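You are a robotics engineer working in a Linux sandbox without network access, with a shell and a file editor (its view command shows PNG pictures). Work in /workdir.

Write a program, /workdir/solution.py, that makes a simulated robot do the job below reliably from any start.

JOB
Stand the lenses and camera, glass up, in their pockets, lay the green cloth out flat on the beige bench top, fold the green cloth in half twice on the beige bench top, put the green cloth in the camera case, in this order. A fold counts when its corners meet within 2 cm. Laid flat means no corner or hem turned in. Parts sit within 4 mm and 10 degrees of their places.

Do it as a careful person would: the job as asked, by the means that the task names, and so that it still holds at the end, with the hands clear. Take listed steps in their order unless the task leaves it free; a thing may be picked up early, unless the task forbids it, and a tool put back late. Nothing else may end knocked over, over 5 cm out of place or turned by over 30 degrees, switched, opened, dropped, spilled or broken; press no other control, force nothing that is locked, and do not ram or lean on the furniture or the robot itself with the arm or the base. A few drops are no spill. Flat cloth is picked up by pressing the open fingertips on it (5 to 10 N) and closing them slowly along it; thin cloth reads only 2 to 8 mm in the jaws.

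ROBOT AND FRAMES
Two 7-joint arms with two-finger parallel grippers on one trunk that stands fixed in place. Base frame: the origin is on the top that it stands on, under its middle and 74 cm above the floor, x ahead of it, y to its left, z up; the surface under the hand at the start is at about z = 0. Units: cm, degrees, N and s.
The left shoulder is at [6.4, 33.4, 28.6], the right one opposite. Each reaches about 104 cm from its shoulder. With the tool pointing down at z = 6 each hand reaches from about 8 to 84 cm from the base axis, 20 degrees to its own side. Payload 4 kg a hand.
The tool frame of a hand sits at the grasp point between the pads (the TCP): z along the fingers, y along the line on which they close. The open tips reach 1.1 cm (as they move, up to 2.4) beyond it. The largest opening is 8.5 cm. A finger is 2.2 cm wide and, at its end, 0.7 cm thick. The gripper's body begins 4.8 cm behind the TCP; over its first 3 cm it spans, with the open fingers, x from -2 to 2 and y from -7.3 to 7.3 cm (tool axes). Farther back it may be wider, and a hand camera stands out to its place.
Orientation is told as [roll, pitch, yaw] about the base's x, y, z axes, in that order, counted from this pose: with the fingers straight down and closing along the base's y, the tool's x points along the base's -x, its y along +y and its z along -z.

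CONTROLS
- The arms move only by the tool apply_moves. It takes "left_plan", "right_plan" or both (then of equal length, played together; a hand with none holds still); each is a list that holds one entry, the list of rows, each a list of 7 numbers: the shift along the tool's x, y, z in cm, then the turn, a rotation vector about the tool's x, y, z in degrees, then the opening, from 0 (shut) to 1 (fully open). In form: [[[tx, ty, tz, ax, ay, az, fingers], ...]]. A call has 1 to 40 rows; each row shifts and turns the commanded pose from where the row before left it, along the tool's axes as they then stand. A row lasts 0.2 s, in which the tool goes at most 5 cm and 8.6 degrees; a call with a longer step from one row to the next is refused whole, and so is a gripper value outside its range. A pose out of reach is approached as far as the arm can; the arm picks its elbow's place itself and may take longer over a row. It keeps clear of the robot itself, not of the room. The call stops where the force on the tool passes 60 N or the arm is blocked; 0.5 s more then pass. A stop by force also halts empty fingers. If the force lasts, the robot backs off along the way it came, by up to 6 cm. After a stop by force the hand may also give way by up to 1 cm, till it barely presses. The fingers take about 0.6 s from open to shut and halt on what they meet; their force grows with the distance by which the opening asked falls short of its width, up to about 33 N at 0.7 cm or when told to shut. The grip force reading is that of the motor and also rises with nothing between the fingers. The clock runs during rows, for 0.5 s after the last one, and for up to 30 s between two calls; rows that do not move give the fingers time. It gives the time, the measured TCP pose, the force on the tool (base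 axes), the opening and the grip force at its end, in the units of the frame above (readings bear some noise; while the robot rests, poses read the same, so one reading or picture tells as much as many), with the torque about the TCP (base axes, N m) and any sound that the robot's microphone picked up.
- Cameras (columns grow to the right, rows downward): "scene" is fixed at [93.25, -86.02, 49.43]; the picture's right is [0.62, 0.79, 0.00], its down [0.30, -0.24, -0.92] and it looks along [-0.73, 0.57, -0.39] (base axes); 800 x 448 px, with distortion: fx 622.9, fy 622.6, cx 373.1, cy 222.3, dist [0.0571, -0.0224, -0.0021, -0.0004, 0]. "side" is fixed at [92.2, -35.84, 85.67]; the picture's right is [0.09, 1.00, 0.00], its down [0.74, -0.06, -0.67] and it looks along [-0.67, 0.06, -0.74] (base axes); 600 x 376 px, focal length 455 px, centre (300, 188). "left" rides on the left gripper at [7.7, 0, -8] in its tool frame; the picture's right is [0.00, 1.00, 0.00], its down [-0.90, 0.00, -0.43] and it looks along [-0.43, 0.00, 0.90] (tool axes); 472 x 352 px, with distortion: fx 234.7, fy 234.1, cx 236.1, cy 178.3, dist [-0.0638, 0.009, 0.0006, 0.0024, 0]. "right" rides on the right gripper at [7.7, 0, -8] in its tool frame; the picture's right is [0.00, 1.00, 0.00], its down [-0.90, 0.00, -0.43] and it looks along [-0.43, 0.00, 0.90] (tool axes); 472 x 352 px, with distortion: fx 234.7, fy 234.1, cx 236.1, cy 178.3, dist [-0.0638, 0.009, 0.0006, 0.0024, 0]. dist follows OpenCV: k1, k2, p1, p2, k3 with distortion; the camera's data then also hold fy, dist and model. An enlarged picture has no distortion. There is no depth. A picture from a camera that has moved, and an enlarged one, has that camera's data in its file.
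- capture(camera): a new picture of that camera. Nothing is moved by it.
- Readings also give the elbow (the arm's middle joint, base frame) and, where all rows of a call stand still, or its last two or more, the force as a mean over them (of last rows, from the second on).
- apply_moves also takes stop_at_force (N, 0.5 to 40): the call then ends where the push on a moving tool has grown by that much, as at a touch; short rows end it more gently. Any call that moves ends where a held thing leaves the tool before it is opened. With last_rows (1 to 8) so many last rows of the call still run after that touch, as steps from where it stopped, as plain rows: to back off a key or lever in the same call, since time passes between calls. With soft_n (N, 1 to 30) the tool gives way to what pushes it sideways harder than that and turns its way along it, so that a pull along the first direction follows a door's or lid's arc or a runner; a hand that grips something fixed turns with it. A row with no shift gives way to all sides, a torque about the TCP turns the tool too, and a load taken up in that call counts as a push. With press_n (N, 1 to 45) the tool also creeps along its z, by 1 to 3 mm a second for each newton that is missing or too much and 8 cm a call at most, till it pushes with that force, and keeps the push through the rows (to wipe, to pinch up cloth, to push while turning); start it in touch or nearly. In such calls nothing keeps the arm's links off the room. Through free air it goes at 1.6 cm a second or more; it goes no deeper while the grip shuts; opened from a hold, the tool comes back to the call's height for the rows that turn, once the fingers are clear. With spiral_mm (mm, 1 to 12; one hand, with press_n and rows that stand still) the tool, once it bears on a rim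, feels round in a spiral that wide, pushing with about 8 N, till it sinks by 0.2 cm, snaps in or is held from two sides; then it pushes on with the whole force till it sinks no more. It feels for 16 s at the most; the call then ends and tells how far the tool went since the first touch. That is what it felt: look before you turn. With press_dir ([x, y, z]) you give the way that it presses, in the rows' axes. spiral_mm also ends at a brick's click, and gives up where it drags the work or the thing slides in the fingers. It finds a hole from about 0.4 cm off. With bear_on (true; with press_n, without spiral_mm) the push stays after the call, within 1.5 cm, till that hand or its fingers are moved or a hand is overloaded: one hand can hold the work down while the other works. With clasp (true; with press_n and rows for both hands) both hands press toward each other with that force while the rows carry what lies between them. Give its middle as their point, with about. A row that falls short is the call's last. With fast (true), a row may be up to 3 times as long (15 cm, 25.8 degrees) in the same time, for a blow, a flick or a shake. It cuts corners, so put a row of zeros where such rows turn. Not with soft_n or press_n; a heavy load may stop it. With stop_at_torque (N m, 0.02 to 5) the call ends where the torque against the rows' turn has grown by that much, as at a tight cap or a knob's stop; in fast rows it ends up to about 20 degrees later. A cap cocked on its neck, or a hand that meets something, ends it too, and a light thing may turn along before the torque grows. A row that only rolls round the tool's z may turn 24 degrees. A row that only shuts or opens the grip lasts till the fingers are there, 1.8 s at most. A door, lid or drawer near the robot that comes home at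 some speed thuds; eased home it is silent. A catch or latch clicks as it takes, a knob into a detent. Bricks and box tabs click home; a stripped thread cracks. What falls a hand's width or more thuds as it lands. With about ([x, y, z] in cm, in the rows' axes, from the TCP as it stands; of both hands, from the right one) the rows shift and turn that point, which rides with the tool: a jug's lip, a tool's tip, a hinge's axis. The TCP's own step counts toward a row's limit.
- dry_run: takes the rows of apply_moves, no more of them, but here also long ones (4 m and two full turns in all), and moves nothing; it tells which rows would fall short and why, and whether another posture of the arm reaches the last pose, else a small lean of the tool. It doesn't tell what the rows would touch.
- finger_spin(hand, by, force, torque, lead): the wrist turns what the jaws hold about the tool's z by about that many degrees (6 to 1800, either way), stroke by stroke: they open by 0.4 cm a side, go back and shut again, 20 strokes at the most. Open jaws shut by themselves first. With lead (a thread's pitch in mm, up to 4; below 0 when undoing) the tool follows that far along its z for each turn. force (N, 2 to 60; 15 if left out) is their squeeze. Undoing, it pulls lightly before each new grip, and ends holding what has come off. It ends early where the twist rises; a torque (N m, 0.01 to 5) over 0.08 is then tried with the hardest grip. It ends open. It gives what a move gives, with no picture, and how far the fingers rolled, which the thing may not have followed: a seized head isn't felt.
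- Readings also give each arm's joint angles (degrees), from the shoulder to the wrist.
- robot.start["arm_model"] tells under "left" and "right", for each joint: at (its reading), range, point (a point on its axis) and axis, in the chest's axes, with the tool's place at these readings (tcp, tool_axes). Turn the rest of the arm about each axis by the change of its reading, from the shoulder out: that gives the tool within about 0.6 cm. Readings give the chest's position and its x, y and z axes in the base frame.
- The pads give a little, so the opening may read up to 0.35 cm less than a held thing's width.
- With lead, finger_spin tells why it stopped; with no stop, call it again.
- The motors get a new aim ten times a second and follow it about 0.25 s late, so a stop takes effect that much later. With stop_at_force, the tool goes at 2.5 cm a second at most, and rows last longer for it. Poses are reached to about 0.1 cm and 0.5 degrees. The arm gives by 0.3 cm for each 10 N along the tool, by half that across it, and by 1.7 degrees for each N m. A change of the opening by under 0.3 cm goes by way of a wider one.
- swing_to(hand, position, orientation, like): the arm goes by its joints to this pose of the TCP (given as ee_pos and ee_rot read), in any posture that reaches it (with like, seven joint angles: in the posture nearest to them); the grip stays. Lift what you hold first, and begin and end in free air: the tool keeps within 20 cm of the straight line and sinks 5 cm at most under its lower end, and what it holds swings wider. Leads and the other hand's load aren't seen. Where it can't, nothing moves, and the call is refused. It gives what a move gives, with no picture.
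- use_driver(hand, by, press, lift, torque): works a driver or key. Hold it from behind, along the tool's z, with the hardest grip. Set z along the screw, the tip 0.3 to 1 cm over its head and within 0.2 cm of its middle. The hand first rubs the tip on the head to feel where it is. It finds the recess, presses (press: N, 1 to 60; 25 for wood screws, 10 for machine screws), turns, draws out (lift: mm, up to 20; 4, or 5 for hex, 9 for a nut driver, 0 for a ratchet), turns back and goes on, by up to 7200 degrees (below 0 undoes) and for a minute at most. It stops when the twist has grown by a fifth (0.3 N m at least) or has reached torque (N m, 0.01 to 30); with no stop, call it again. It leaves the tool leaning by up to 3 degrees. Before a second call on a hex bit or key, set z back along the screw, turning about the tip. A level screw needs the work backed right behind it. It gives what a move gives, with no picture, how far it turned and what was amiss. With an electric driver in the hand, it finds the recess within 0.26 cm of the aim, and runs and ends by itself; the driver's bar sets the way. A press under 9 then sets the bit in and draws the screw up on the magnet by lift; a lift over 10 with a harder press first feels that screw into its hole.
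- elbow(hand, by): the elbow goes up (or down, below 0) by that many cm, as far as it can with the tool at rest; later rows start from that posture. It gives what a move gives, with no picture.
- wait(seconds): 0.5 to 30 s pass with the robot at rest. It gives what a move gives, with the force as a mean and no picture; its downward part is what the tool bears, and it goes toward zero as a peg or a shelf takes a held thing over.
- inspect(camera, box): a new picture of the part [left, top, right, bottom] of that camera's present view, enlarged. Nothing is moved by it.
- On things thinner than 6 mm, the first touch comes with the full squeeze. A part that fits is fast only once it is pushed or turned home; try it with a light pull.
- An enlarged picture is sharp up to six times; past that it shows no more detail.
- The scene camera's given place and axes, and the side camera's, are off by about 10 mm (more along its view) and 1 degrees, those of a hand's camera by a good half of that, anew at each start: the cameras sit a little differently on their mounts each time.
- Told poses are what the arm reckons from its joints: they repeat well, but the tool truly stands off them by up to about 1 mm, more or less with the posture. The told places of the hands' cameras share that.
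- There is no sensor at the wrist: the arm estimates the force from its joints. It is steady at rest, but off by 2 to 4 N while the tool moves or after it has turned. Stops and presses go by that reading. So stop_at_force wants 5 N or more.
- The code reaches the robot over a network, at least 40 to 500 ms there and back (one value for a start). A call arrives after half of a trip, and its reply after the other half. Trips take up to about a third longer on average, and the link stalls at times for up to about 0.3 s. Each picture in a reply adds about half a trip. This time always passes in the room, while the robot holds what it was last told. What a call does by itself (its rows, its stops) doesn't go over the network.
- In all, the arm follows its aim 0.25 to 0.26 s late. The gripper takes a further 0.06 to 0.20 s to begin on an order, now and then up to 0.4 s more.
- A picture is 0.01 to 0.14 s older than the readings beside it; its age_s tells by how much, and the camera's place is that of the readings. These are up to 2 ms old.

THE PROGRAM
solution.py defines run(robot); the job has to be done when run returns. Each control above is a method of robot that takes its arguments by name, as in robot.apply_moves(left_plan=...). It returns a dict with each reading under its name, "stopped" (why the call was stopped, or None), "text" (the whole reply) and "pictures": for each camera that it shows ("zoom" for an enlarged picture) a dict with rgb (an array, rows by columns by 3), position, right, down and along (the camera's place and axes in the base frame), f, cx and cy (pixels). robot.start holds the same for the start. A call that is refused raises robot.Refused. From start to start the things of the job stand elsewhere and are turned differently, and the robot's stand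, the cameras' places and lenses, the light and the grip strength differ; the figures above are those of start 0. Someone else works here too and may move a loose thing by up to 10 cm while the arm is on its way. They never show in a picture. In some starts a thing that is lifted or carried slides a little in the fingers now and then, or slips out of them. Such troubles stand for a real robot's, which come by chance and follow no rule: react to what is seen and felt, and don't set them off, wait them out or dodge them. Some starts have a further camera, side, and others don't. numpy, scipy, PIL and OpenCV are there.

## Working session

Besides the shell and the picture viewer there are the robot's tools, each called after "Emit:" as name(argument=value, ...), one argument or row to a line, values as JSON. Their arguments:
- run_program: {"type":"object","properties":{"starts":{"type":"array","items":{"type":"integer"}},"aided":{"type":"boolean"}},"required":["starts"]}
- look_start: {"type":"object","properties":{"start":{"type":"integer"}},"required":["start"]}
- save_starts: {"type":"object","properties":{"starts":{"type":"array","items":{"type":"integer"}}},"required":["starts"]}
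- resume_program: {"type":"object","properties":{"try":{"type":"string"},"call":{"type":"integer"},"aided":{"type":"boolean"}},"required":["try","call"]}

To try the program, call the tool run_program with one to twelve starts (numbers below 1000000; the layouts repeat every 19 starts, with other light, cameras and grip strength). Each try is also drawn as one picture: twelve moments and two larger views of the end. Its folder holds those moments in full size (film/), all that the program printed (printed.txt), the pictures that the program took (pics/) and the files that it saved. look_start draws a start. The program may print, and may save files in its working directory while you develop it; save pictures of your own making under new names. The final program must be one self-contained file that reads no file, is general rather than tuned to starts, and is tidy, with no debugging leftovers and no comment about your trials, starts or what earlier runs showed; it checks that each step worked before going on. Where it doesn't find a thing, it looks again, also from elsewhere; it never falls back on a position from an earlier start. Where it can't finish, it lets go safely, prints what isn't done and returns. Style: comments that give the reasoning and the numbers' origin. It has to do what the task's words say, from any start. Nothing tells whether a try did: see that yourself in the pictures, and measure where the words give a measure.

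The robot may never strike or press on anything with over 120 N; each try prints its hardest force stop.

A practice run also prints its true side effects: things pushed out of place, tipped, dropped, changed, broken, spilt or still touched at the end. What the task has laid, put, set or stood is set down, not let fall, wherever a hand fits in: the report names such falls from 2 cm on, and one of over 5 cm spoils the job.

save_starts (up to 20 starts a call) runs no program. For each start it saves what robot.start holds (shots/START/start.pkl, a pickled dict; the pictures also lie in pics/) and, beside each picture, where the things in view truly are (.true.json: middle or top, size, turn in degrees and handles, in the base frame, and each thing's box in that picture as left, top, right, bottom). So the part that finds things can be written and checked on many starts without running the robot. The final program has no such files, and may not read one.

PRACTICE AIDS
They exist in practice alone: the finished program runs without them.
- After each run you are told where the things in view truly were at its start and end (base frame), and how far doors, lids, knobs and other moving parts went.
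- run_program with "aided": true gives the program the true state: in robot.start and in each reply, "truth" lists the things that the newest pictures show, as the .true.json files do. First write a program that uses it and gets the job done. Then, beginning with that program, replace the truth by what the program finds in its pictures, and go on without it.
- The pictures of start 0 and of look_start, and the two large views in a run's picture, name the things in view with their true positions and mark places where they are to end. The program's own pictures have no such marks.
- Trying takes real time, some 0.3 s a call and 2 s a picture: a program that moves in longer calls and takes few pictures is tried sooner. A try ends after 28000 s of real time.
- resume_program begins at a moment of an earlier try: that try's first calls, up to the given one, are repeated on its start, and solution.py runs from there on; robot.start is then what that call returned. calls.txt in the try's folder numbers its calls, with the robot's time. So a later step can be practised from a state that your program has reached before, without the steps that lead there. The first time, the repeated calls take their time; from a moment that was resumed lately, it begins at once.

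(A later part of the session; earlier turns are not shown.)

```bash
cd /workdir && cat src/g_pinch.py
```

```text
# ---------------------------------------------------------------- holding the cloth

# The fingers come down opening cm apart on a line with the bearing way, and meet at spot.
# goal is the place and the bearing that these are to be carried to, if that matters.
Pinch = collections.namedtuple("Pinch", "spot way opening at_edge goal")
HOVER = 5.0


def edge_pinch(place, inward, bite, goal=None):
    """One finger holds the cloth down, bite cm inside its edge; the other sweeps the edge up to it."""
    return Pinch(place + bite * heading(inward), inward, bite + 1.4, True, goal)


def ridge_pinch(spot, across, opening, goal=None):
    """Both fingers stand on the cloth and push up a ridge between them."""
    return Pinch(spot, across, opening, False, goal)


def clearance(balls, others):
    return (length(balls[0][:, None] - others[0]) - balls[1][:, None] - others[1]).min()


class Fingers:
    """Pinches the cloth, carries it and lets it go."""

    RIDGE_PRESS = 8

    def __init__(self, scene):
        self.scene, self.rig = scene, scene.rig

    def tip(self, hand):
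        p, axes = self.rig.pose(hand)
        return p + tip_reach(0) * axes[:, 2]

    def holds(self, hand):
        """Shut on nothing, the fingers read 0.00 to 0.03 cm."""
        return self.rig.opening[hand] == 0 and self.rig.width(hand) > 0.04 and self.rig.squeeze(hand) > 1

    def poses(self, hand, pinch, relief):
        """Costs and poses for touching down, the cheapest first. The tool may only tilt about the
        line on which it closes, so that both fingers touch."""
        way = heading(pinch.way)
        middle = pinch.spot - pinch.at_edge * pinch.opening / 2 * way
        options = []
        for flip, tilt in itertools.product((90, -90), range(-48, 49, 4)):
            # 2 degrees of roll let the outer finger reach the bench beside the cloth.
            axes = turn(heading(pinch.way - 90), 2 * pinch.at_edge) @ turn(way, tilt) @ tool_axes(pinch.way + flip)
            p = middle - axes @ (-np.clip(5 * axes[2, 0], -0.7, 0.7), 0, tip_reach(pinch.opening))
            p[2] = self.scene.case.height(middle) - axes[2, 2] * tip_reach(pinch.opening) + 1.1 * abs(axes[2, 0])
            load = max(strain(hand, p + up * UP, axes) for up in (0, HOVER))
            later = 0
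            if pinch.goal is not None and load < 2:
                goal = easy_pose(hand, at_height(pinch.goal[0], 3), turn(UP, pinch.goal[1] - pinch.way) @ axes)
                later = strain(hand, *goal)
                # A last joint that has to go the long way round would wring the cloth.
                if later < 2 and abs(posture(hand, *goal)[6] - posture(hand, p, axes)[6]) > 180:
                    later = 3
            points = posed(hand_skin(round(pinch.opening, 1)), (p, axes))
            blocked = relief.room(points, 0.4) < -0.3 or relief.cramped(points)
            cost = 300 * max(load - 0.97, 0) + 150 * max(later - 1, 0) + 2 * load + tilt ** 2 / 40 + 200 * blocked
            options.append((cost, (p, axes)))
        return sorted(options, key=lambda option: option[0])

    def plan(self, pinches):
        """The cost of these pinches, and poses for them that keep the two hands apart."""
        rig, relief = self.rig, self.scene.relief()
        options = []
        for hand in HANDS:
            if hand in pinches:
                pinch = pinches[hand]
                follow = pinch.at_edge * pinch.opening / 2 * heading(pinch.way)
                options.append([(cost, (p, axes), arm_balls(hand, p + follow, axes, pinch.opening))
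                                for cost, (p, axes) in self.poses(hand, pinch, relief)[:36]])
            else:
                options.append([(0, rig.pose(hand), arm_balls(hand, *rig.pose(hand), rig.width(hand)))])
        cost, left, right = min(((left[0] + right[0] + 20 * max(3 - clearance(left[2], right[2]), 0), left[1], right[1])
                                 for left, right in itertools.product(*options)), key=lambda pair: pair[0])
        return cost, {"left": left, "right": right}

    def take(self, outline, pinches):
        """Pinches the cloth with each hand named, the left first, after a close look from each."""
        cost, poses = self.plan(pinches)
        print("take", pinches, cost, [lean_and_yaw(poses[hand][1]) for hand in pinches])
        if cost > 70 * len(pinches):
            raise Trouble("the cloth can't be reached there")
        hands = [hand for hand in HANDS if hand in pinches]
        for hand in hands[::-1]:
            p, axes = poses[hand]
            self.scene.travel(hand, (p + HOVER * UP, axes), round(pinches[hand].opening, 1))
            poses[hand] = p + outline.shift_in(self.rig.look(hand), pinches[hand].spot), axes
        for hand in hands:
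            self.pinch(hand, pinches[hand], poses[hand])

    def pinch(self, hand, pinch, pose):
        rig, way = self.rig, heading(pinch.way)
        down = (-pose[1][2]).tolist()
        for deeper in (0.0, 0.3, 0.6, 1.0):
            p = pose[0] + pinch.at_edge * deeper * way
            rig.glide({hand: [(p + 2.5 * UP, pose[1], pinch.opening), (p + 0.7 * UP, pose[1])]}, speed=10, rest=1)
            press = float(np.clip(rig.force(hand)[2], -3, 5)) + (8 if pinch.at_edge else self.RIDGE_PRESS)
            rig.move({hand: [rig.pose(hand)]}, rest=6, press_n=press, press_dir=down)
            p, axes = rig.pose(hand)
            # The tool backs off as the closing tips advance, and at an edge it follows the outer finger.
            p += pinch.at_edge * pinch.opening / 2 * way - (tip_reach(0) - tip_reach(pinch.opening)) * axes[:, 2]
            rig.move({hand: [(p, axes, 0.0)]}, speed=3, rest=1, press_n=press, press_dir=down)
            rig.move({hand: [raised(rig.pose(hand), 0.1 + 0.08 * press)]}, rest=1)  # just takes the load off
            for _ in range(2):
                # Shut slowly, the fingers may halt on the cloth with a fraction of their force.
                if rig.squeeze(hand) < 14:
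                    print("regrip", rig.width(hand), rig.squeeze(hand))
                    rig.move({hand: [(*rig.pose(hand), opening) for opening in (rig.width(hand) + 0.4, 0.0)]}, rest=1)
            rig.move({hand: [raised(rig.pose(hand), 0.7)]})
            print("pinch", hand, rig.width(hand), rig.squeeze(hand), self.tip(hand))
            if self.holds(hand):
                return
        raise Trouble(f"the {hand} hand gets no hold of the cloth")

    def carry(self, ways, speed=15, **options):
        """Takes each hand named through its list of (fingertips' place, wanted axes)."""
        self.rig.glide({hand: [easy_pose(hand, np.array(tip, float), axes) for tip, axes in way]
                        for hand, way in ways.items()}, speed=speed, **options)
        if not all(map(self.holds, ways)):
            raise Trouble("the cloth has slipped out")

    def release(self, hands, onward, smooth=False):
        """Opens the fingers and goes on by onward, which tips the pinched end over and outward.
        With smooth, the trailing finger goes as far again, low enough to stroke it flat."""
        rig = self.rig
        rig.move({hand: [(*rig.pose(hand), 4.0)] for hand in hands}, speed=10, rest=1)
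        ways = {}
        for hand in hands:
            steps = ((1, -0.5), (1.4, -1), (2, -1), (2, 9)) if smooth else ((1, 0.3), (1, 9))
            ways[hand] = [easy_pose(hand, self.tip(hand) + far * onward + up * UP, rig.pose(hand)[1])
                          for far, up in steps]
            ways[hand][1:-1] = [raised(pose, 0.2 - posed(hand_skin(4.0), pose)[:, 2].min()) for pose in ways[hand][1:-1]]
        rig.move(ways, speed=12)
```

```bash
cd /workdir && cat src/h_cloth.py
```

```text
# ---------------------------------------------------------------- spreading and folding the cloth

CLOTH = 35.1  # its side, measured lying flat
NEAR_LEFT, NEAR_RIGHT, FAR_RIGHT, FAR_LEFT = range(4)
UNTIDY, FLAT, HALVED, QUARTERED, PACKED = range(5)


class Folding:
    """Lays the cloth flat, folds it twice and puts it in the case.

    All of it is done by one move: hang the cloth in front of the bench and draw it in over the
    edge. What hangs is pulled straight by its own weight, so nothing can turn under."""

    CORNER_BITE, HEM_BITE, R1, R2, T_BITE, SWERVE, ROUNDS, LEFT_YAW = 2.4, 2.2, 3.5, 6.5, 2.0, -50, 14, 135

    def __init__(self, scene):
        self.scene, self.rig, self.fingers = scene, scene.rig, Fingers(scene)
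        # The work is done to the right of the board, where both arms reach.
        self.board_y = scene.case.board.to_base([0, Case.BOARD[0][1], 0])[1]
        self.left_y = min(self.board_y - 3.5, -17)
        self.middle = np.array([25, scene.case.origin[1] - 60, 0])  # where to look first
        self.edge_x = None
        self.stage = UNTIDY

    def run(self):
        """Looks at the cloth and does the step that is due, over and over."""
        troubles = 0
        for _ in range(self.ROUNDS):
            try:
                self.edge_x = self.edge_x or self.find_edge()
                outline = self.survey()
                self.stage = self.judge(outline)
                if self.stage == PACKED:
                    return
                if self.stage > UNTIDY and troubles < 2:
                    (self.halve, self.quarter, self.pack)[self.stage - FLAT](outline)
                elif self.nearly_flat(outline) and troubles < 2:
                    self.lay_again(outline)
                else:
                    self.stage, troubles = UNTIDY, 0
                    self.shake_out(outline)
                troubles = 0
            except Trouble as trouble:
                print(f"Looking again: {trouble}.")
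                troubles += 1
                self.put_down()

    def find_edge(self):
        self.make_room()
        for x, y in ((50, -20), (58, -12), (44, -26)):
            spot = np.array([x, self.left_y + y, 0])
            edge_x = front_edge(self.scene.look_at("right", spot, 44), spot[1])
            if edge_x:
                return edge_x
        raise Trouble("the bench's front edge isn't to be seen")

    def make_room(self):
        self.scene.travel("left", (np.array([40, max(self.left_y, self.middle[1]) + 32, 30]), tool_axes(150)))

    def see(self, hand, middle, distance):
        """The outline in a picture from above that is about square to the bench, or None."""
        twist = wrap(180 - easy_yaw(hand, middle)) if hand == "right" else 0
        view = self.scene.look_at(hand, middle, distance, twist=twist)
        rim = cloth_rim(view)
        return None if rim is None else Outline(view, rim, self.scene.case.height(Outline(view, rim).middle) + 0.15)

    def survey(self):
        """The whole outline, wherever on the bench the cloth is."""
        distance = (47, 40, 30, 30)[self.stage]
        for first in [self.middle] + [np.array([35, self.board_y + y, 0]) for y in (-20, -50, 10)]:
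            self.middle = first
            for _ in range(3):
                self.make_room()
                outline = self.see("right", self.middle - (1.5, 0, 0), distance)
                distance = 47
                if outline is None:
                    break
                off, self.middle = length(outline.middle - self.middle), outline.middle
                if not outline.cut_off and off < 6:
                    return outline
        raise Trouble("the cloth isn't to be seen")

    def judge(self, outline):
        """The stage that the outline shows: the next one, still the same, or else UNTIDY."""
        corners, gaps = outline.corners()
        sides = length(corners - np.roll(corners, -1, axis=0))
        on_bench = corners[:, 0].max() < self.edge_x and corners[:, 1].max() < self.board_y + 0.5
        in_case = within(self.scene.case.to_own(outline.points), *Case.BAY).mean() > 0.97
        for stage in (self.stage + 1, self.stage):
            # Corners that miss each other by the 2 cm allowed add 1 cm across the fold and 2 cm along it.
            wanted, slack = {UNTIDY: (0, 0), FLAT: (35.3, 1.3), HALVED: ((35.5, 17.8), (1.7, 1.0)),
                             QUARTERED: (18.1, 1.5), PACKED: (18.1, 1.8)}[stage]
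            if (np.all(abs(sides.reshape(2, 2) - wanted) < slack) and (in_case if stage == PACKED else on_bench)
                    and max(*gaps, outline.waviness(corners)) < (1.3 if stage == FLAT else 1.8)):
                return stage
        return UNTIDY

    def nearly_flat(self, outline):
        """Whether the far hem lies straight from corner to corner."""
        corners, gaps = outline.corners()
        return (outline.area > 0.7 * CLOTH ** 2 and gaps[[FAR_LEFT, FAR_RIGHT]].max() < 2
                and abs(length(corners[FAR_LEFT] - corners[FAR_RIGHT]) - CLOTH) < 3)

    def draw_in(self, axes, hang, end, stretch_to=0, swerve=0, over=0):
        """Hangs what the hands hold in front of the bench, their tools turned to these axes, and
        draws it in till the first one's fingertips are at end. With stretch_to, the hands first
        part till it is taut, that far at most. It ends turned by swerve degrees, and passes over
        something that stands over cm high."""
        fingers = self.fingers
        tips = [fingers.tip(hand) for hand in axes]
        span = max(length(tips[-1] - tips[0]) - 0.4, 0)
        skew = wrap(bearing(tips[-1] - tips[0]) + 90) if span else 0
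        x, y, _ = end
        aside = 0.08 * swerve  # so that the hand on the inside of the curve doesn't back up
        out = np.array([self.edge_x + 5, y + aside, hang + 3 + over])

        def ways(*steps):
            return {hand: [(first + k * span * heading(turned - 90), turn(UP, turned) @ axes[hand])
                           for first, turned in steps] for k, hand in enumerate(axes)}

        rise = np.array([max(tips[0][0], 40), min((tips[0][1] + y) / 2, y), min(hang + 2 + over, 22)])
        fingers.carry(ways((rise, skew), ((rise + out) / 2, skew / 2), (out, 0)), rest=2)
        if stretch_to > span:
            span = stretch_to
            self.rig.move({"right": [easy_pose("right", *ways((out, 0))["right"][0])]}, speed=2.5, stop_at_force=8)
            span = length(fingers.tip("right") - fingers.tip("left")) - 0.8
            print("stretched", span)
        self.hanging()
        last = ([((x - 1, out[1], 3.5), 0), ((x - 2, y + 0.8 * aside, 3.2), swerve / 3),
                 ((x - 1.6, y + 0.4 * aside, 3.0), swerve / 1.5)] if swerve else
                [((x + 6, y, 3.5 + over), 0), ((x + 3, y, end[2] + 1.2), 0)])
        fingers.carry(ways((at_height(out, min(0.45 * hang, 12) + over), 0), ((self.edge_x, out[1], 5 + over), 0),
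                           *last, (end, swerve)))

    def hanging(self):
        pass

    def squared(self):
        """The tools' axes as they will be once the line between the hands is turned along y."""
        skew = bearing(self.fingers.tip("right") - self.fingers.tip("left")) + 90
        return {hand: turn(UP, -skew) @ self.rig.pose(hand)[1] for hand in HANDS}

    def take_first(self, hand, outline, pinches):
        """Makes the first of these pinches that the hand can get at, a little askew if need be."""
        for wanted in pinches:
            edge = wanted.spot - wanted.at_edge * (wanted.opening - 1.4) * heading(wanted.way)
            options = [wanted._replace(spot=edge + turn(UP, off) @ (wanted.spot - edge), way=wanted.way + off)
                       for off in (0, 20, -20, 40, -40)]
            costs = [abs(pinch.way - wanted.way) / 4 + self.fingers.plan({hand: pinch})[0] for pinch in options]
            if min(costs) < 60 and edge[0] < self.edge_x - 1:
                return self.fingers.take(outline, {hand: options[np.argmin(costs)]})
        raise Trouble("the cloth can't be got at")

    def shake_out(self, outline):
        """Gets two neighbouring corners into the hands and lays the cloth out.

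        Hung from a point of its hem, its lowest point is a corner. Hung from both, its lowest point
        is a neighbour of that corner."""
        fingers = self.fingers
        tips = sorted(outline.tips(), key=lambda tip: tip.angle / 10 - length(tip.place - outline.middle)
                      - 0.3 * tip.place[0])
        if outline.area > 450:  # its tips are corners; hung from two opposite ones, the others hang together
            tips = [outline.beside(tip.place, along) for tip in tips for along in (7, -7)]
        self.take_first("right", outline, [edge_pinch(tip.place, tip.inward, 3.0) for tip in tips
                                           if tip.place[1] < self.board_y - 3]
                        + [ridge_pinch((outline.middle + tip.place) / 2, 90, 5.0) for tip in tips])

        tail, outline = self.trail()
        self.take_first("left", outline, [edge_pinch(tail.place, tail.inward, self.CORNER_BITE)])
        self.draw_in({"left": tool_axes(180), "right": tool_axes(150)}, 32, self.corner_goal("left")[0], stretch_to=40)
        fingers.release(["right"], 2.5 * heading(180))

        self.middle = np.array([40, self.left_y - CLOTH / 2, 0])
        outline = self.see("right", self.middle + (2, -3, 0), 38)
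        if outline is None:
            raise Trouble("the cloth isn't to be seen")
        apex = max(outline.tips(180), key=lambda tip: tip.place[0] - tip.angle / 20)
        print("apex", apex, length(apex.place - fingers.tip("left")))
        if apex.angle > 125 or not 26 < length(apex.place - fingers.tip("left")) < CLOTH + 1:
            raise Trouble("the lowest point wasn't the next corner")
        self.take_first("right", outline, [edge_pinch(apex.place, apex.inward, self.CORNER_BITE,
                                                      self.corner_goal("right"))])
        # Either hem of the left corner may lead to the right hand; this yaw is a quarter turn from both.
        self.draw_in({"left": tool_axes(self.LEFT_YAW), "right": tool_axes(90)}, CLOTH - 1, self.corner_goal("left")[0],
                     stretch_to=CLOTH - 3)
        self.smooth_out()

    def trail(self):
        """Draws what the right hand holds over the bench's edge; gives its tail's tip and the outline."""
        fingers, y = self.fingers, self.left_y - 7
        start, axes = fingers.tip("right"), tool_axes(165)
        # It hangs up to 47 cm long, its corners up to 10 cm off the plumb line.
        out = self.edge_x + 11
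        fingers.carry({"right": [((max(start[0], 34), start[1] + np.clip(y - start[1], -5, 5), 33), axes),
                                 ((48, y, 49), axes), ((out, y, 48), axes)]}, speed=20, rest=2)
        self.hanging()
        fingers.carry({"right": [((out, y, 18), axes), ((33, y, 16), axes)]}, speed=20)
        self.middle = np.array([40, y - 5, 0])
        for z in (19, 25, 31):
            fingers.carry({"right": [((24, y - 14, z), axes)]})
            outline = self.see("left", np.array([46, y - 3, 0]), 34)
            if outline is not None:
                tail = max(outline.tips(180), key=lambda tip: tip.place @ heading(15) - tip.angle / 20)
                print("tail", tail)
                if tail.place[0] < self.edge_x - 5:
                    return tail, outline
        raise Trouble("the cloth's tail isn't to be seen")

    def corner_goal(self, hand):
        """Where a hand brings its corner for the cloth to lie 1.5 cm inside the bench's edge."""
        y = self.left_y - 2 - (hand == "right") * (CLOTH - 4)
        return np.array([self.edge_x - 1.5 - CLOTH + 1.6, y, 1.8]), 180

    def smooth_out(self):
        self.fingers.release(HANDS, 2.5 * heading(180), smooth=True)
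        self.middle = np.array([self.edge_x - 2 - CLOTH / 2, self.left_y - CLOTH / 2, 0])

    def lay_again(self, outline):
        """Lays the cloth out by its far hem, which the last laying left straight."""
        corners, gaps = outline.corners()
        hem = corners[FAR_RIGHT] - corners[FAR_LEFT]
        # The fingers keep off a corner or side that is turned in, or they would crease it so.
        insets = 1.8 + np.maximum(1.4 * gaps - 0.7, 0) + max(CLOTH - 0.7 - length(hem), 0)
        self.fingers.take(outline, {
            hand: edge_pinch(outline.beside(corners[k] + SIDE[hand] * insets[k] * unit(hem)).place,
                             bearing(hem) - 90, self.HEM_BITE, self.corner_goal(hand))
            for hand, k in zip(HANDS, (FAR_LEFT, FAR_RIGHT))})
        self.draw_in(self.squared(), CLOTH - self.HEM_BITE,
                     (self.edge_x - 1.5 - CLOTH + self.HEM_BITE, self.left_y - insets[FAR_LEFT], 1.8))
        self.smooth_out()

    def fold(self, outline, ends, opening, end_x, swerve=0):
        """Lifts the line between these two points of the outline, the left hand's first. Both
        halves then hang from it, corner to corner, and are laid down together."""
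        line = ends[1] - ends[0]
        spots = ends[0] + 2.2 * unit(line), ends[1] - 2.2 * unit(line)
        end = np.array([end_x, self.left_y - 1.5, 1.8])
        self.fingers.take(outline, {
            hand: ridge_pinch(spot, bearing(line) + 90, opening,
                              (end + length(spot - spots[0]) * heading(swerve - 90), swerve))
            for hand, spot in zip(HANDS, spots)})
        self.draw_in(self.squared(), (CLOTH - opening) / 2, end, swerve=swerve)
        self.middle = at_height(sum(map(self.fingers.tip, HANDS)) / 2 + (CLOTH / 4 - opening / 2) * heading(swerve), 0)
        self.fingers.release(HANDS, 2.5 * heading(180 + swerve))

    def halve(self, outline):
        c, _ = outline.corners()
        self.fold(outline, ((c[NEAR_LEFT] + c[FAR_LEFT]) / 2, (c[NEAR_RIGHT] + c[FAR_RIGHT]) / 2), self.R1,
                  self.edge_x - 14, self.SWERVE)

    def quarter(self, outline):
        c, _ = outline.corners()
        self.fold(outline, ((c[NEAR_LEFT] + c[NEAR_RIGHT]) / 2, (c[FAR_LEFT] + c[FAR_RIGHT]) / 2), self.R2,
                  self.edge_x - 18)

    def pack(self, outline):
        """Lifts the folded cloth by its last fold and draws it into the case over the rim."""
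        c, _ = outline.corners()
        line = c[NEAR_RIGHT] - c[NEAR_LEFT]
        bay = self.scene.case.to_base([*np.mean(Case.BAY, axis=0), 0])
        half = length(line) / 2 - 2.1
        goals = {hand: bay + (-7.1, SIDE[hand] * half, Case.BAY_Z + 2) for hand in HANDS}
        self.fingers.take(outline, {
            hand: edge_pinch(outline.beside(c[NEAR_LEFT] + line / 2 - SIDE[hand] * half * unit(line)).place,
                             bearing(line) + 90, self.T_BITE, (goal, 0)) for hand, goal in goals.items()})
        self.draw_in(self.squared(), CLOTH / 2 - 1, goals["left"], over=3)
        self.middle = bay
        self.fingers.release(HANDS, 0)

    def put_down(self):
        """After trouble: takes an empty hand out of the way, brings what is still held over the
        work place, and lets go of it."""
        fingers, rig = self.fingers, self.rig
        tips = {hand: fingers.tip(hand) for hand in HANDS if fingers.holds(hand)}
        for hand in set(HANDS) - set(tips):
            rig.move({hand: [(*easy_pose(hand, fingers.tip(hand) + (0, SIDE[hand] * aside, 6), rig.pose(hand)[1]), 4.0)
                             for aside in (0, 10)]})
        if tips and max(tip[2] for tip in tips.values()) > 3.5:
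            x, y, z = np.max(list(tips.values()), axis=0)
            aside = min(self.left_y - (4 if len(tips) == 2 else 10) - y, 0)
            rig.move({hand: [easy_pose(hand, at_height(tip + (to_x - x, aside, 0), height), rig.pose(hand)[1])
                             for to_x, height in ((x, max(z, 8)), (40, max(z, 25)), (32, 3))]
                      for hand, tip in tips.items()}, speed=15)
        if tips:
            fingers.release(tips, 2.5 * heading(180))
```

```bash
cd /workdir && cat src/d_clothsee.py src/e_scene.py
```

```text
# ---------------------------------------------------------------- seeing the cloth

def greenness(view):
    """About 0 on bench, case and robot, 0.2 to 0.4 on the cloth; shadows don't change it."""
    red, green, blue = np.moveaxis((view.smooth - 6) / (view.bench_colour() - 6), 2, 0)
    return np.minimum((green - red) / (green + red), 3 * (green - blue) / (green + blue) + 0.08)


OUTLINE_STEP = 0.2
Tip = collections.namedtuple("Tip", "place inward angle")


def cloth_rim(view):
    """The pixels round the largest green patch, or None."""
    green = cv2.resize(greenness(view), None, fx=2, fy=2)
    mask = cv2.morphologyEx((green > 0.075).astype(np.uint8), cv2.MORPH_OPEN, np.ones((3, 3)))
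    mask = cv2.morphologyEx(mask, cv2.MORPH_CLOSE, np.ones((5, 5)))  # the sheen on a crease is grey
    count, labels = cv2.connectedComponents(mask)
    sure = np.bincount(labels[green > 0.18], minlength=count)
    sure[0] = 0
    if sure.max() < 600:
        return None
    rims, _ = cv2.findContours((labels == sure.argmax()).astype(np.uint8), cv2.RETR_EXTERNAL,
                               cv2.CHAIN_APPROX_NONE)
    return max(rims, key=len)[:, 0] / 2 - 0.25


class Outline:
    """The outline of the lying cloth, anticlockwise, in the base frame."""

    def __init__(self, view, rim, z=0.15):
        self.view = view
        self.cut_off = bool(rim.min() < 1 or np.any(rim > view.size - 2))
        points = ndimage.gaussian_filter1d(view.on_plane(rim, z), 1.2, axis=0, mode="wrap")
        moments = cv2.moments(points[:, :2].astype(np.float32))
        self.area = moments["m00"]
        self.middle = np.array([moments["m10"] / self.area, moments["m01"] / self.area, 0])
        if cv2.contourArea(points[:, :2].astype(np.float32), oriented=True) < 0:
            points = points[::-1]
        run = np.r_[0, np.cumsum(length(np.diff(points, axis=0)))]
        even = np.arange(0, run[-1], OUTLINE_STEP)
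        self.points = np.c_[np.interp(even, run, points[:, 0]), np.interp(even, run, points[:, 1]),
                            np.zeros(len(even))]

    def angles(self, arm):
        """The inner angle at each point between the chords of that length, and its bisector."""
        steps = int(arm / OUTLINE_STEP)
        ahead, back = (np.roll(self.points, k, axis=0) - self.points for k in (-steps, steps))
        first = np.degrees(np.arctan2(ahead[:, 1], ahead[:, 0]))
        angle = (np.degrees(np.arctan2(back[:, 1], back[:, 0])) - first) % 360
        return angle, first + angle / 2

    def tips(self, bluntest=140):
        """The points that stick out."""
        wide, inward = self.angles(4.0)
        angle = (wide + self.angles(1.2)[0]) / 2
        least = ndimage.minimum_filter1d(angle, int(4.0 / OUTLINE_STEP), mode="wrap")
        return [Tip(self.points[k], inward[k], angle[k])
                for k in np.flatnonzero((angle == least) & (angle < bluntest))]

    def beside(self, place, along=0.0):
        """The point that lies so far along the outline from the one nearest to a place."""
        k = (length(self.points - place).argmin() + round(along / OUTLINE_STEP)) % len(self.points)
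        angle, inward = self.angles(2.0)
        return Tip(self.points[k], inward[k], angle[k])

    def shift_in(self, view, spot):
        """How far a closer view has the outline round a spot shifted: by the arms' errors, a few
        mm. Raises Trouble if it shows something else there."""
        grid = plane_grid(spot[:2] - 8, spot[:2] + 8, 0.1, 0.15)
        pixels = view.pixels(grid)
        usable = view.inside(pixels) & (sample(cv2.dilate(view.fingers(), np.ones((9, 9))), pixels) == 0)
        green = sample(greenness(view), pixels) > 0.075
        before = np.zeros(np.add(green.shape, 20), np.uint8)
        cv2.fillPoly(before, [np.round(160 * (self.points - grid[0, 0] + 1)[:, 1::-1]).astype(np.int32)], 1, shift=4)
        wrong = 0.01 * cv2.matchTemplate(before.astype(np.float32), green.astype(np.float32), cv2.TM_SQDIFF,
                                         mask=usable.astype(np.float32))  # in cm2
        shifts = -plane_grid((-1, -1), (1.05, 1.05), 0.1, 0)
        best = np.unravel_index((wrong + 1.5 * length(shifts)).argmin(), wrong.shape)
        print("shift_in", shifts[best], wrong[best], 0.01 * usable.sum())
        if wrong[best] > 0.002 * usable.sum():
            raise Trouble("the cloth isn't where it was")
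        return shifts[best]

    def corners(self):
        """The four corners of a cloth that lies about square to the bench: near left, near right,
        far right, far left. Each is where its two hems would meet; also gives how far the cloth
        stays from that point, which is more than a few mm if the corner is turned in."""
        (_, _), _, slant = cv2.minAreaRect(self.points[:, :2].astype(np.float32))
        slant = (slant + 68) % 90 - 68
        stretch = np.arange(2.5 / OUTLINE_STEP, 9.0 / OUTLINE_STEP).astype(int)
        corners = []
        for diagonal in (135, 225, 315, 45):
            tip = np.argmax(self.points @ heading(slant + diagonal))
            normals, offsets = [], []
            for way in (-1, 1):
                hem = self.points[(tip + way * stretch) % len(self.points), :2]
                normals.append(np.linalg.svd(hem - hem.mean(axis=0))[2][1])
                offsets.append(normals[-1] @ hem.mean(axis=0))
            corners.append(at_height(np.linalg.lstsq(normals, offsets, rcond=None)[0], 0))
        corners = np.array(corners)
        return corners, length(corners[:, None] - self.points).min(axis=1)

    def waviness(self, corners):
        """How far the outline strays from the straight lines between these corners."""
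        polygon = corners[:, :2].astype(np.float32)
        return max(abs(cv2.pointPolygonTest(polygon, (x, y), True)) for x, y, _ in self.points[::3])


def front_edge(view, y):
    """The x at which the pale bench ends and the darker floor shows, or None."""
    grid = plane_grid((45, y - 25), (75, y + 25), 0.2, 0)
    pixels = view.pixels(grid)
    blue = np.log(sample(view.smooth, pixels)[..., 2])
    usable = view.inside(pixels) & (sample(ndimage.maximum_filter(greenness(view), 5), pixels) < 0.075)
    usable = usable[:-6] & usable[6:]
    drop = ((blue[:-6] - blue[6:]) * usable).sum(axis=1) / np.maximum(usable.sum(axis=1), 120)
    return grid[drop.argmax() + 3, 0, 0] if drop.max() > 0.2 else None


# ---------------------------------------------------------------- what stands where

class Relief:
    """The heights of everything on the bench, on a raster."""

    LOW, HIGH, STEP = np.array([-15.0, -100.0]), np.array([95.0, 100.0]), 0.2

    def __init__(self, case, parts):
        grid = plane_grid(self.LOW, self.HIGH, self.STEP, 0)
        self.heights = case.height(grid).astype(np.float32)
        for part in sorted(parts, key=lambda part: np.vstack(part.bodies())[:, 2].max()):
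            corners = np.vstack(part.bodies())
            cv2.fillConvexPoly(self.heights, cv2.convexHull(self.cells(corners)[:, ::-1].copy()),
                               corners[:, 2].max())
        self.wall_y = case.board.origin[1] + 63  # on the left, at the bench's end
        self.widened = {}

    def cells(self, points):
        cells = np.round((points[..., :2] - self.LOW) / self.STEP).astype(np.int32)
        return np.clip(cells, 0, np.array(self.heights.shape, np.int32) - 1)

    def room(self, points, margin):
        """How far the lowest of these points is above whatever stands within margin of it."""
        if margin not in self.widened:
            size = 2 * round(margin / self.STEP) + 1
            self.widened[margin] = cv2.dilate(self.heights,
                                              cv2.getStructuringElement(cv2.MORPH_ELLIPSE, (size, size)))
        return (points[:, 2] - self.widened[margin][tuple(self.cells(points).T)]).min()

    def cramped(self, points):
        """Whether any of these points comes near the wall, the trunk or an arm's column."""
        columns = np.array([np.zeros(3), *map(shoulder, HANDS)])
        return points[:, 1].max() > self.wall_y - 3 or length((points[:, None] - columns)[..., :2]).min() < 8


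def posed(points, pose):
    return pose[0] + points @ pose[1].T


def raised(pose, by):
    return pose[0] + by * UP, pose[1]


def low_way(hand, start, end, points, relief, spare):
    """Poses from start to above end, just so high that these points, which ride with the tool,
    pass spare cm over and beside everything. The way bends round the arm's own column."""
    poses = between(hand, start, end, np.linspace(0, 1, 41))
    spokes = np.array([at_height(p - WRIST * axes[:, 2] - shoulder(hand), 0) for p, axes in poses])
    lack = np.maximum(min(length(spokes[0]), length(spokes[-1]), 32) - length(spokes), 0)
    poses = [(p + push, axes) for (p, axes), push in zip(poses, lack[:, None] * unit(spokes))]
    needed = [pose[0][2] + spare - relief.room(posed(points, pose), spare) for pose in poses]
    level = max((z for z, (p, _) in zip(needed, poses) if z > p[2]), default=0)
    return [(at_height(p, max(p[2], z)), axes)
            for z, (p, axes) in zip([level] * 6 + needed[-1:], poses[::8] + poses[-1:])]


class Scene:
    """What is known of the bench, and the ways across it."""

    def __init__(self, rig):
        self.rig = rig
        self.case = None
        self.parts = {}

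    def relief(self, without=None):
        return Relief(self.case, [part for name, part in self.parts.items() if name != without])

    def travel(self, hand, pose, opening=FULL_OPENING):
        """Takes the empty hand to a pose, or as far above it as clears everything by 1.6 cm."""
        rig = self.rig
        if length(rig.pose(hand)[0] - pose[0]) + length(turn_between(rig.pose(hand)[1], pose[1])) < 1:
            return
        points = np.vstack([hand_skin(opening), hand_skin(round(rig.width(hand), 1))])
        relief = self.relief()
        p, axes = rig.pose(hand)
        way = [(p, axes)]
        if axes[2, 0] > 0.5 and axes[:, 2] @ unit(at_height(p - shoulder(hand), 0)) > 0.6:
            # A wrist that is bent back comes forward the way it went.
            way += low_way(hand, way[0], easy_pose(hand, p, tool_axes(easy_yaw(hand, p))), points, relief, 1.6)
        way += low_way(hand, way[-1], pose, points, relief, 1.6)
        rig.glide({hand: way[1:2] + [(*step, opening) for step in way[2:]]}, rest=1)
        rig.raise_elbow(hand)

    def park(self, hand):
        """Takes a hand to its own side, out of the other's way and sight."""
        y = self.case.origin[1]
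        p = np.array([33, max(y + 50, 40) if hand == "left" else min(y - 45, -35), 36.0])
        self.travel(hand, (p, tool_axes(easy_yaw(hand, p))))

    def look_at(self, hand, target, distance, slant=0.0, toward=0.0, twist=0.0, points=None):
        self.travel(hand, viewpoint(hand, target, distance, slant, toward, twist))
        return self.rig.look(hand, points)

    def get_bearings(self):
        """Unwinds the wrists, finds the case, and calibrates each hand's camera on its foam."""
        rig = self.rig
        rig.swing("right", np.array([40, -45, 40.0]), tool_axes(180))
        rig.swing("left", np.array([43, 12, 40.0]), tool_axes(180))
        self.case = self.search_case("left")
        for hand in ("right", "left"):
            self.park(OTHER[hand])
            for _ in range(3):
                if self.calibrate(hand):
                    break
                self.case = self.search_case(hand)
            else:
                raise Trouble(f"the {hand} camera's pictures of the case don't agree")

    def search_case(self, hand):
        first = 12 if self.case is None else self.case.origin[1]
        for y in (first, first - 15, first + 15):
            self.rig.glide({hand: [easy_pose(hand, np.array([43, y, 37.6]), tool_axes(180))]}, rest=1)
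            case = find_case(self.rig.look(hand))
            if case:
                return case
        raise Trouble("the case isn't to be seen")

    def calibrate(self, hand):
        rig, strip = self.rig, self.case.strip()
        outward = bearing(strip.mean(axis=0) - shoulder(hand))
        views, pad_views = [], []
        for way in ((25, 22, outward + 90, -70), (34, 0, 0, 0), (25, 22, outward - 90, 70)):
            self.travel(hand, viewpoint(hand, strip.mean(axis=0), *way), 4.0)
            views.append(rig.look(hand, strip))
            pad_views.append(rig.look(hand, posed(box_points([0, 0, 0.5], [1.2, 3.8, 2.0]), rig.pose(hand))))
        rig.mount[hand][:] = 0
        case, share = fit_case(views, [find_strip(view, self.case) for view in views],
                               mounts=[rig.mount[hand]], pad_views=pad_views)
        print("calibrated", hand, case.pose, share, rig.mount[hand])
        if share < 0.6:
            rig.mount[hand][:] = 0
            return False
        self.case = case
        return True

    def seat(self, name):
        """The part as it stands in its pocket."""
        return Part(name, self.case.pocket(name) + SHAPES[name][1] / 2 * UP, self.case.axes)

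    def seated(self, name):
        """Whether the part was last seen in its pocket, inside the job's 4 mm and 10 degrees."""
        part = self.parts.get(name)
        return part is not None and length(part.middle - self.seat(name).middle) < 0.35 and part.tilt < 8

    def follow_case(self, case):
        """Takes a new measure of the case; what sits in its pockets has gone along."""
        seated = list(filter(self.seated, SHAPES))
        case.board = self.case.board
        self.case = case
        self.parts.update({name: self.seat(name) for name in seated})

    def measure_case(self, hand):
        """Finds the case again from above, also if it was moved. The grip stays."""
        rig = self.rig
        for enough in (0.87, 0.8, 0.7):  # the long sides alone make up 0.77
            strip = self.case.strip()
            self.travel(hand, viewpoint(hand, strip.mean(axis=0), 27, 15, 180), rig.opening[hand])
            view = rig.look(hand, strip)
            case, share = max((fit_case([view], [guess], self.parts.values())
                               for guess in (self.case, find_strip(view, self.case))), key=lambda fit: fit[1])
            print("case", case.pose, share)
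            if share > enough:
                return self.follow_case(case)
            self.follow_case(self.search_case(hand))
        raise Trouble("the pockets aren't to be seen")

    def check_pockets(self, hand):
        """Measures the parts believed to be in their pockets, and forgets those that aren't there."""
        self.rig.move({hand: [(*raised(self.rig.pose(hand), 2), FULL_OPENING)]})
        self.measure_case(hand)
        for name in list(filter(self.seated, SHAPES)):
            seat = self.seat(name)
            view = self.rig.look(hand, box_points(seat.middle + UP, 3.0))
            # Held upright and at the seat's height, one that leans or stands high shows off to one side.
            self.parts[name], share = refit_part(
                seat, view, self.hiding(view, seat),
                lambda part: 10 * np.r_[part.middle[2] - seat.middle[2], 2 * part.axis[:2]],
                all_round(0.15), (0.15, 0.12))
            print("pocket", name, self.parts[name].middle - seat.middle, self.parts[name].tilt, share)
            if share < 0.72 or not self.seated(name):
                del self.parts[name]

    def hiding(self, view, part):
        """A mask of where the fingers, nearer parts or a pocket's walls hide this part."""
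        distance = length(part.middle - view.eye)
        mask = view.fingers() | view.cover(
            body for other in self.parts.values() for body in other.bodies()
            if other.name != part.name and length(other.middle - view.eye) < distance)
        if within(self.case.to_own(part.middle), *Case.FOAM):
            points = part.to_base(1.15 * skin(part.name, 0.3)[0])
            if points[:, 2].min() < Case.FOAM_Z - 1:
                mask |= 1 - view.cover([points[points[:, 2] > Case.FOAM_Z + 0.3]])
        return mask
```

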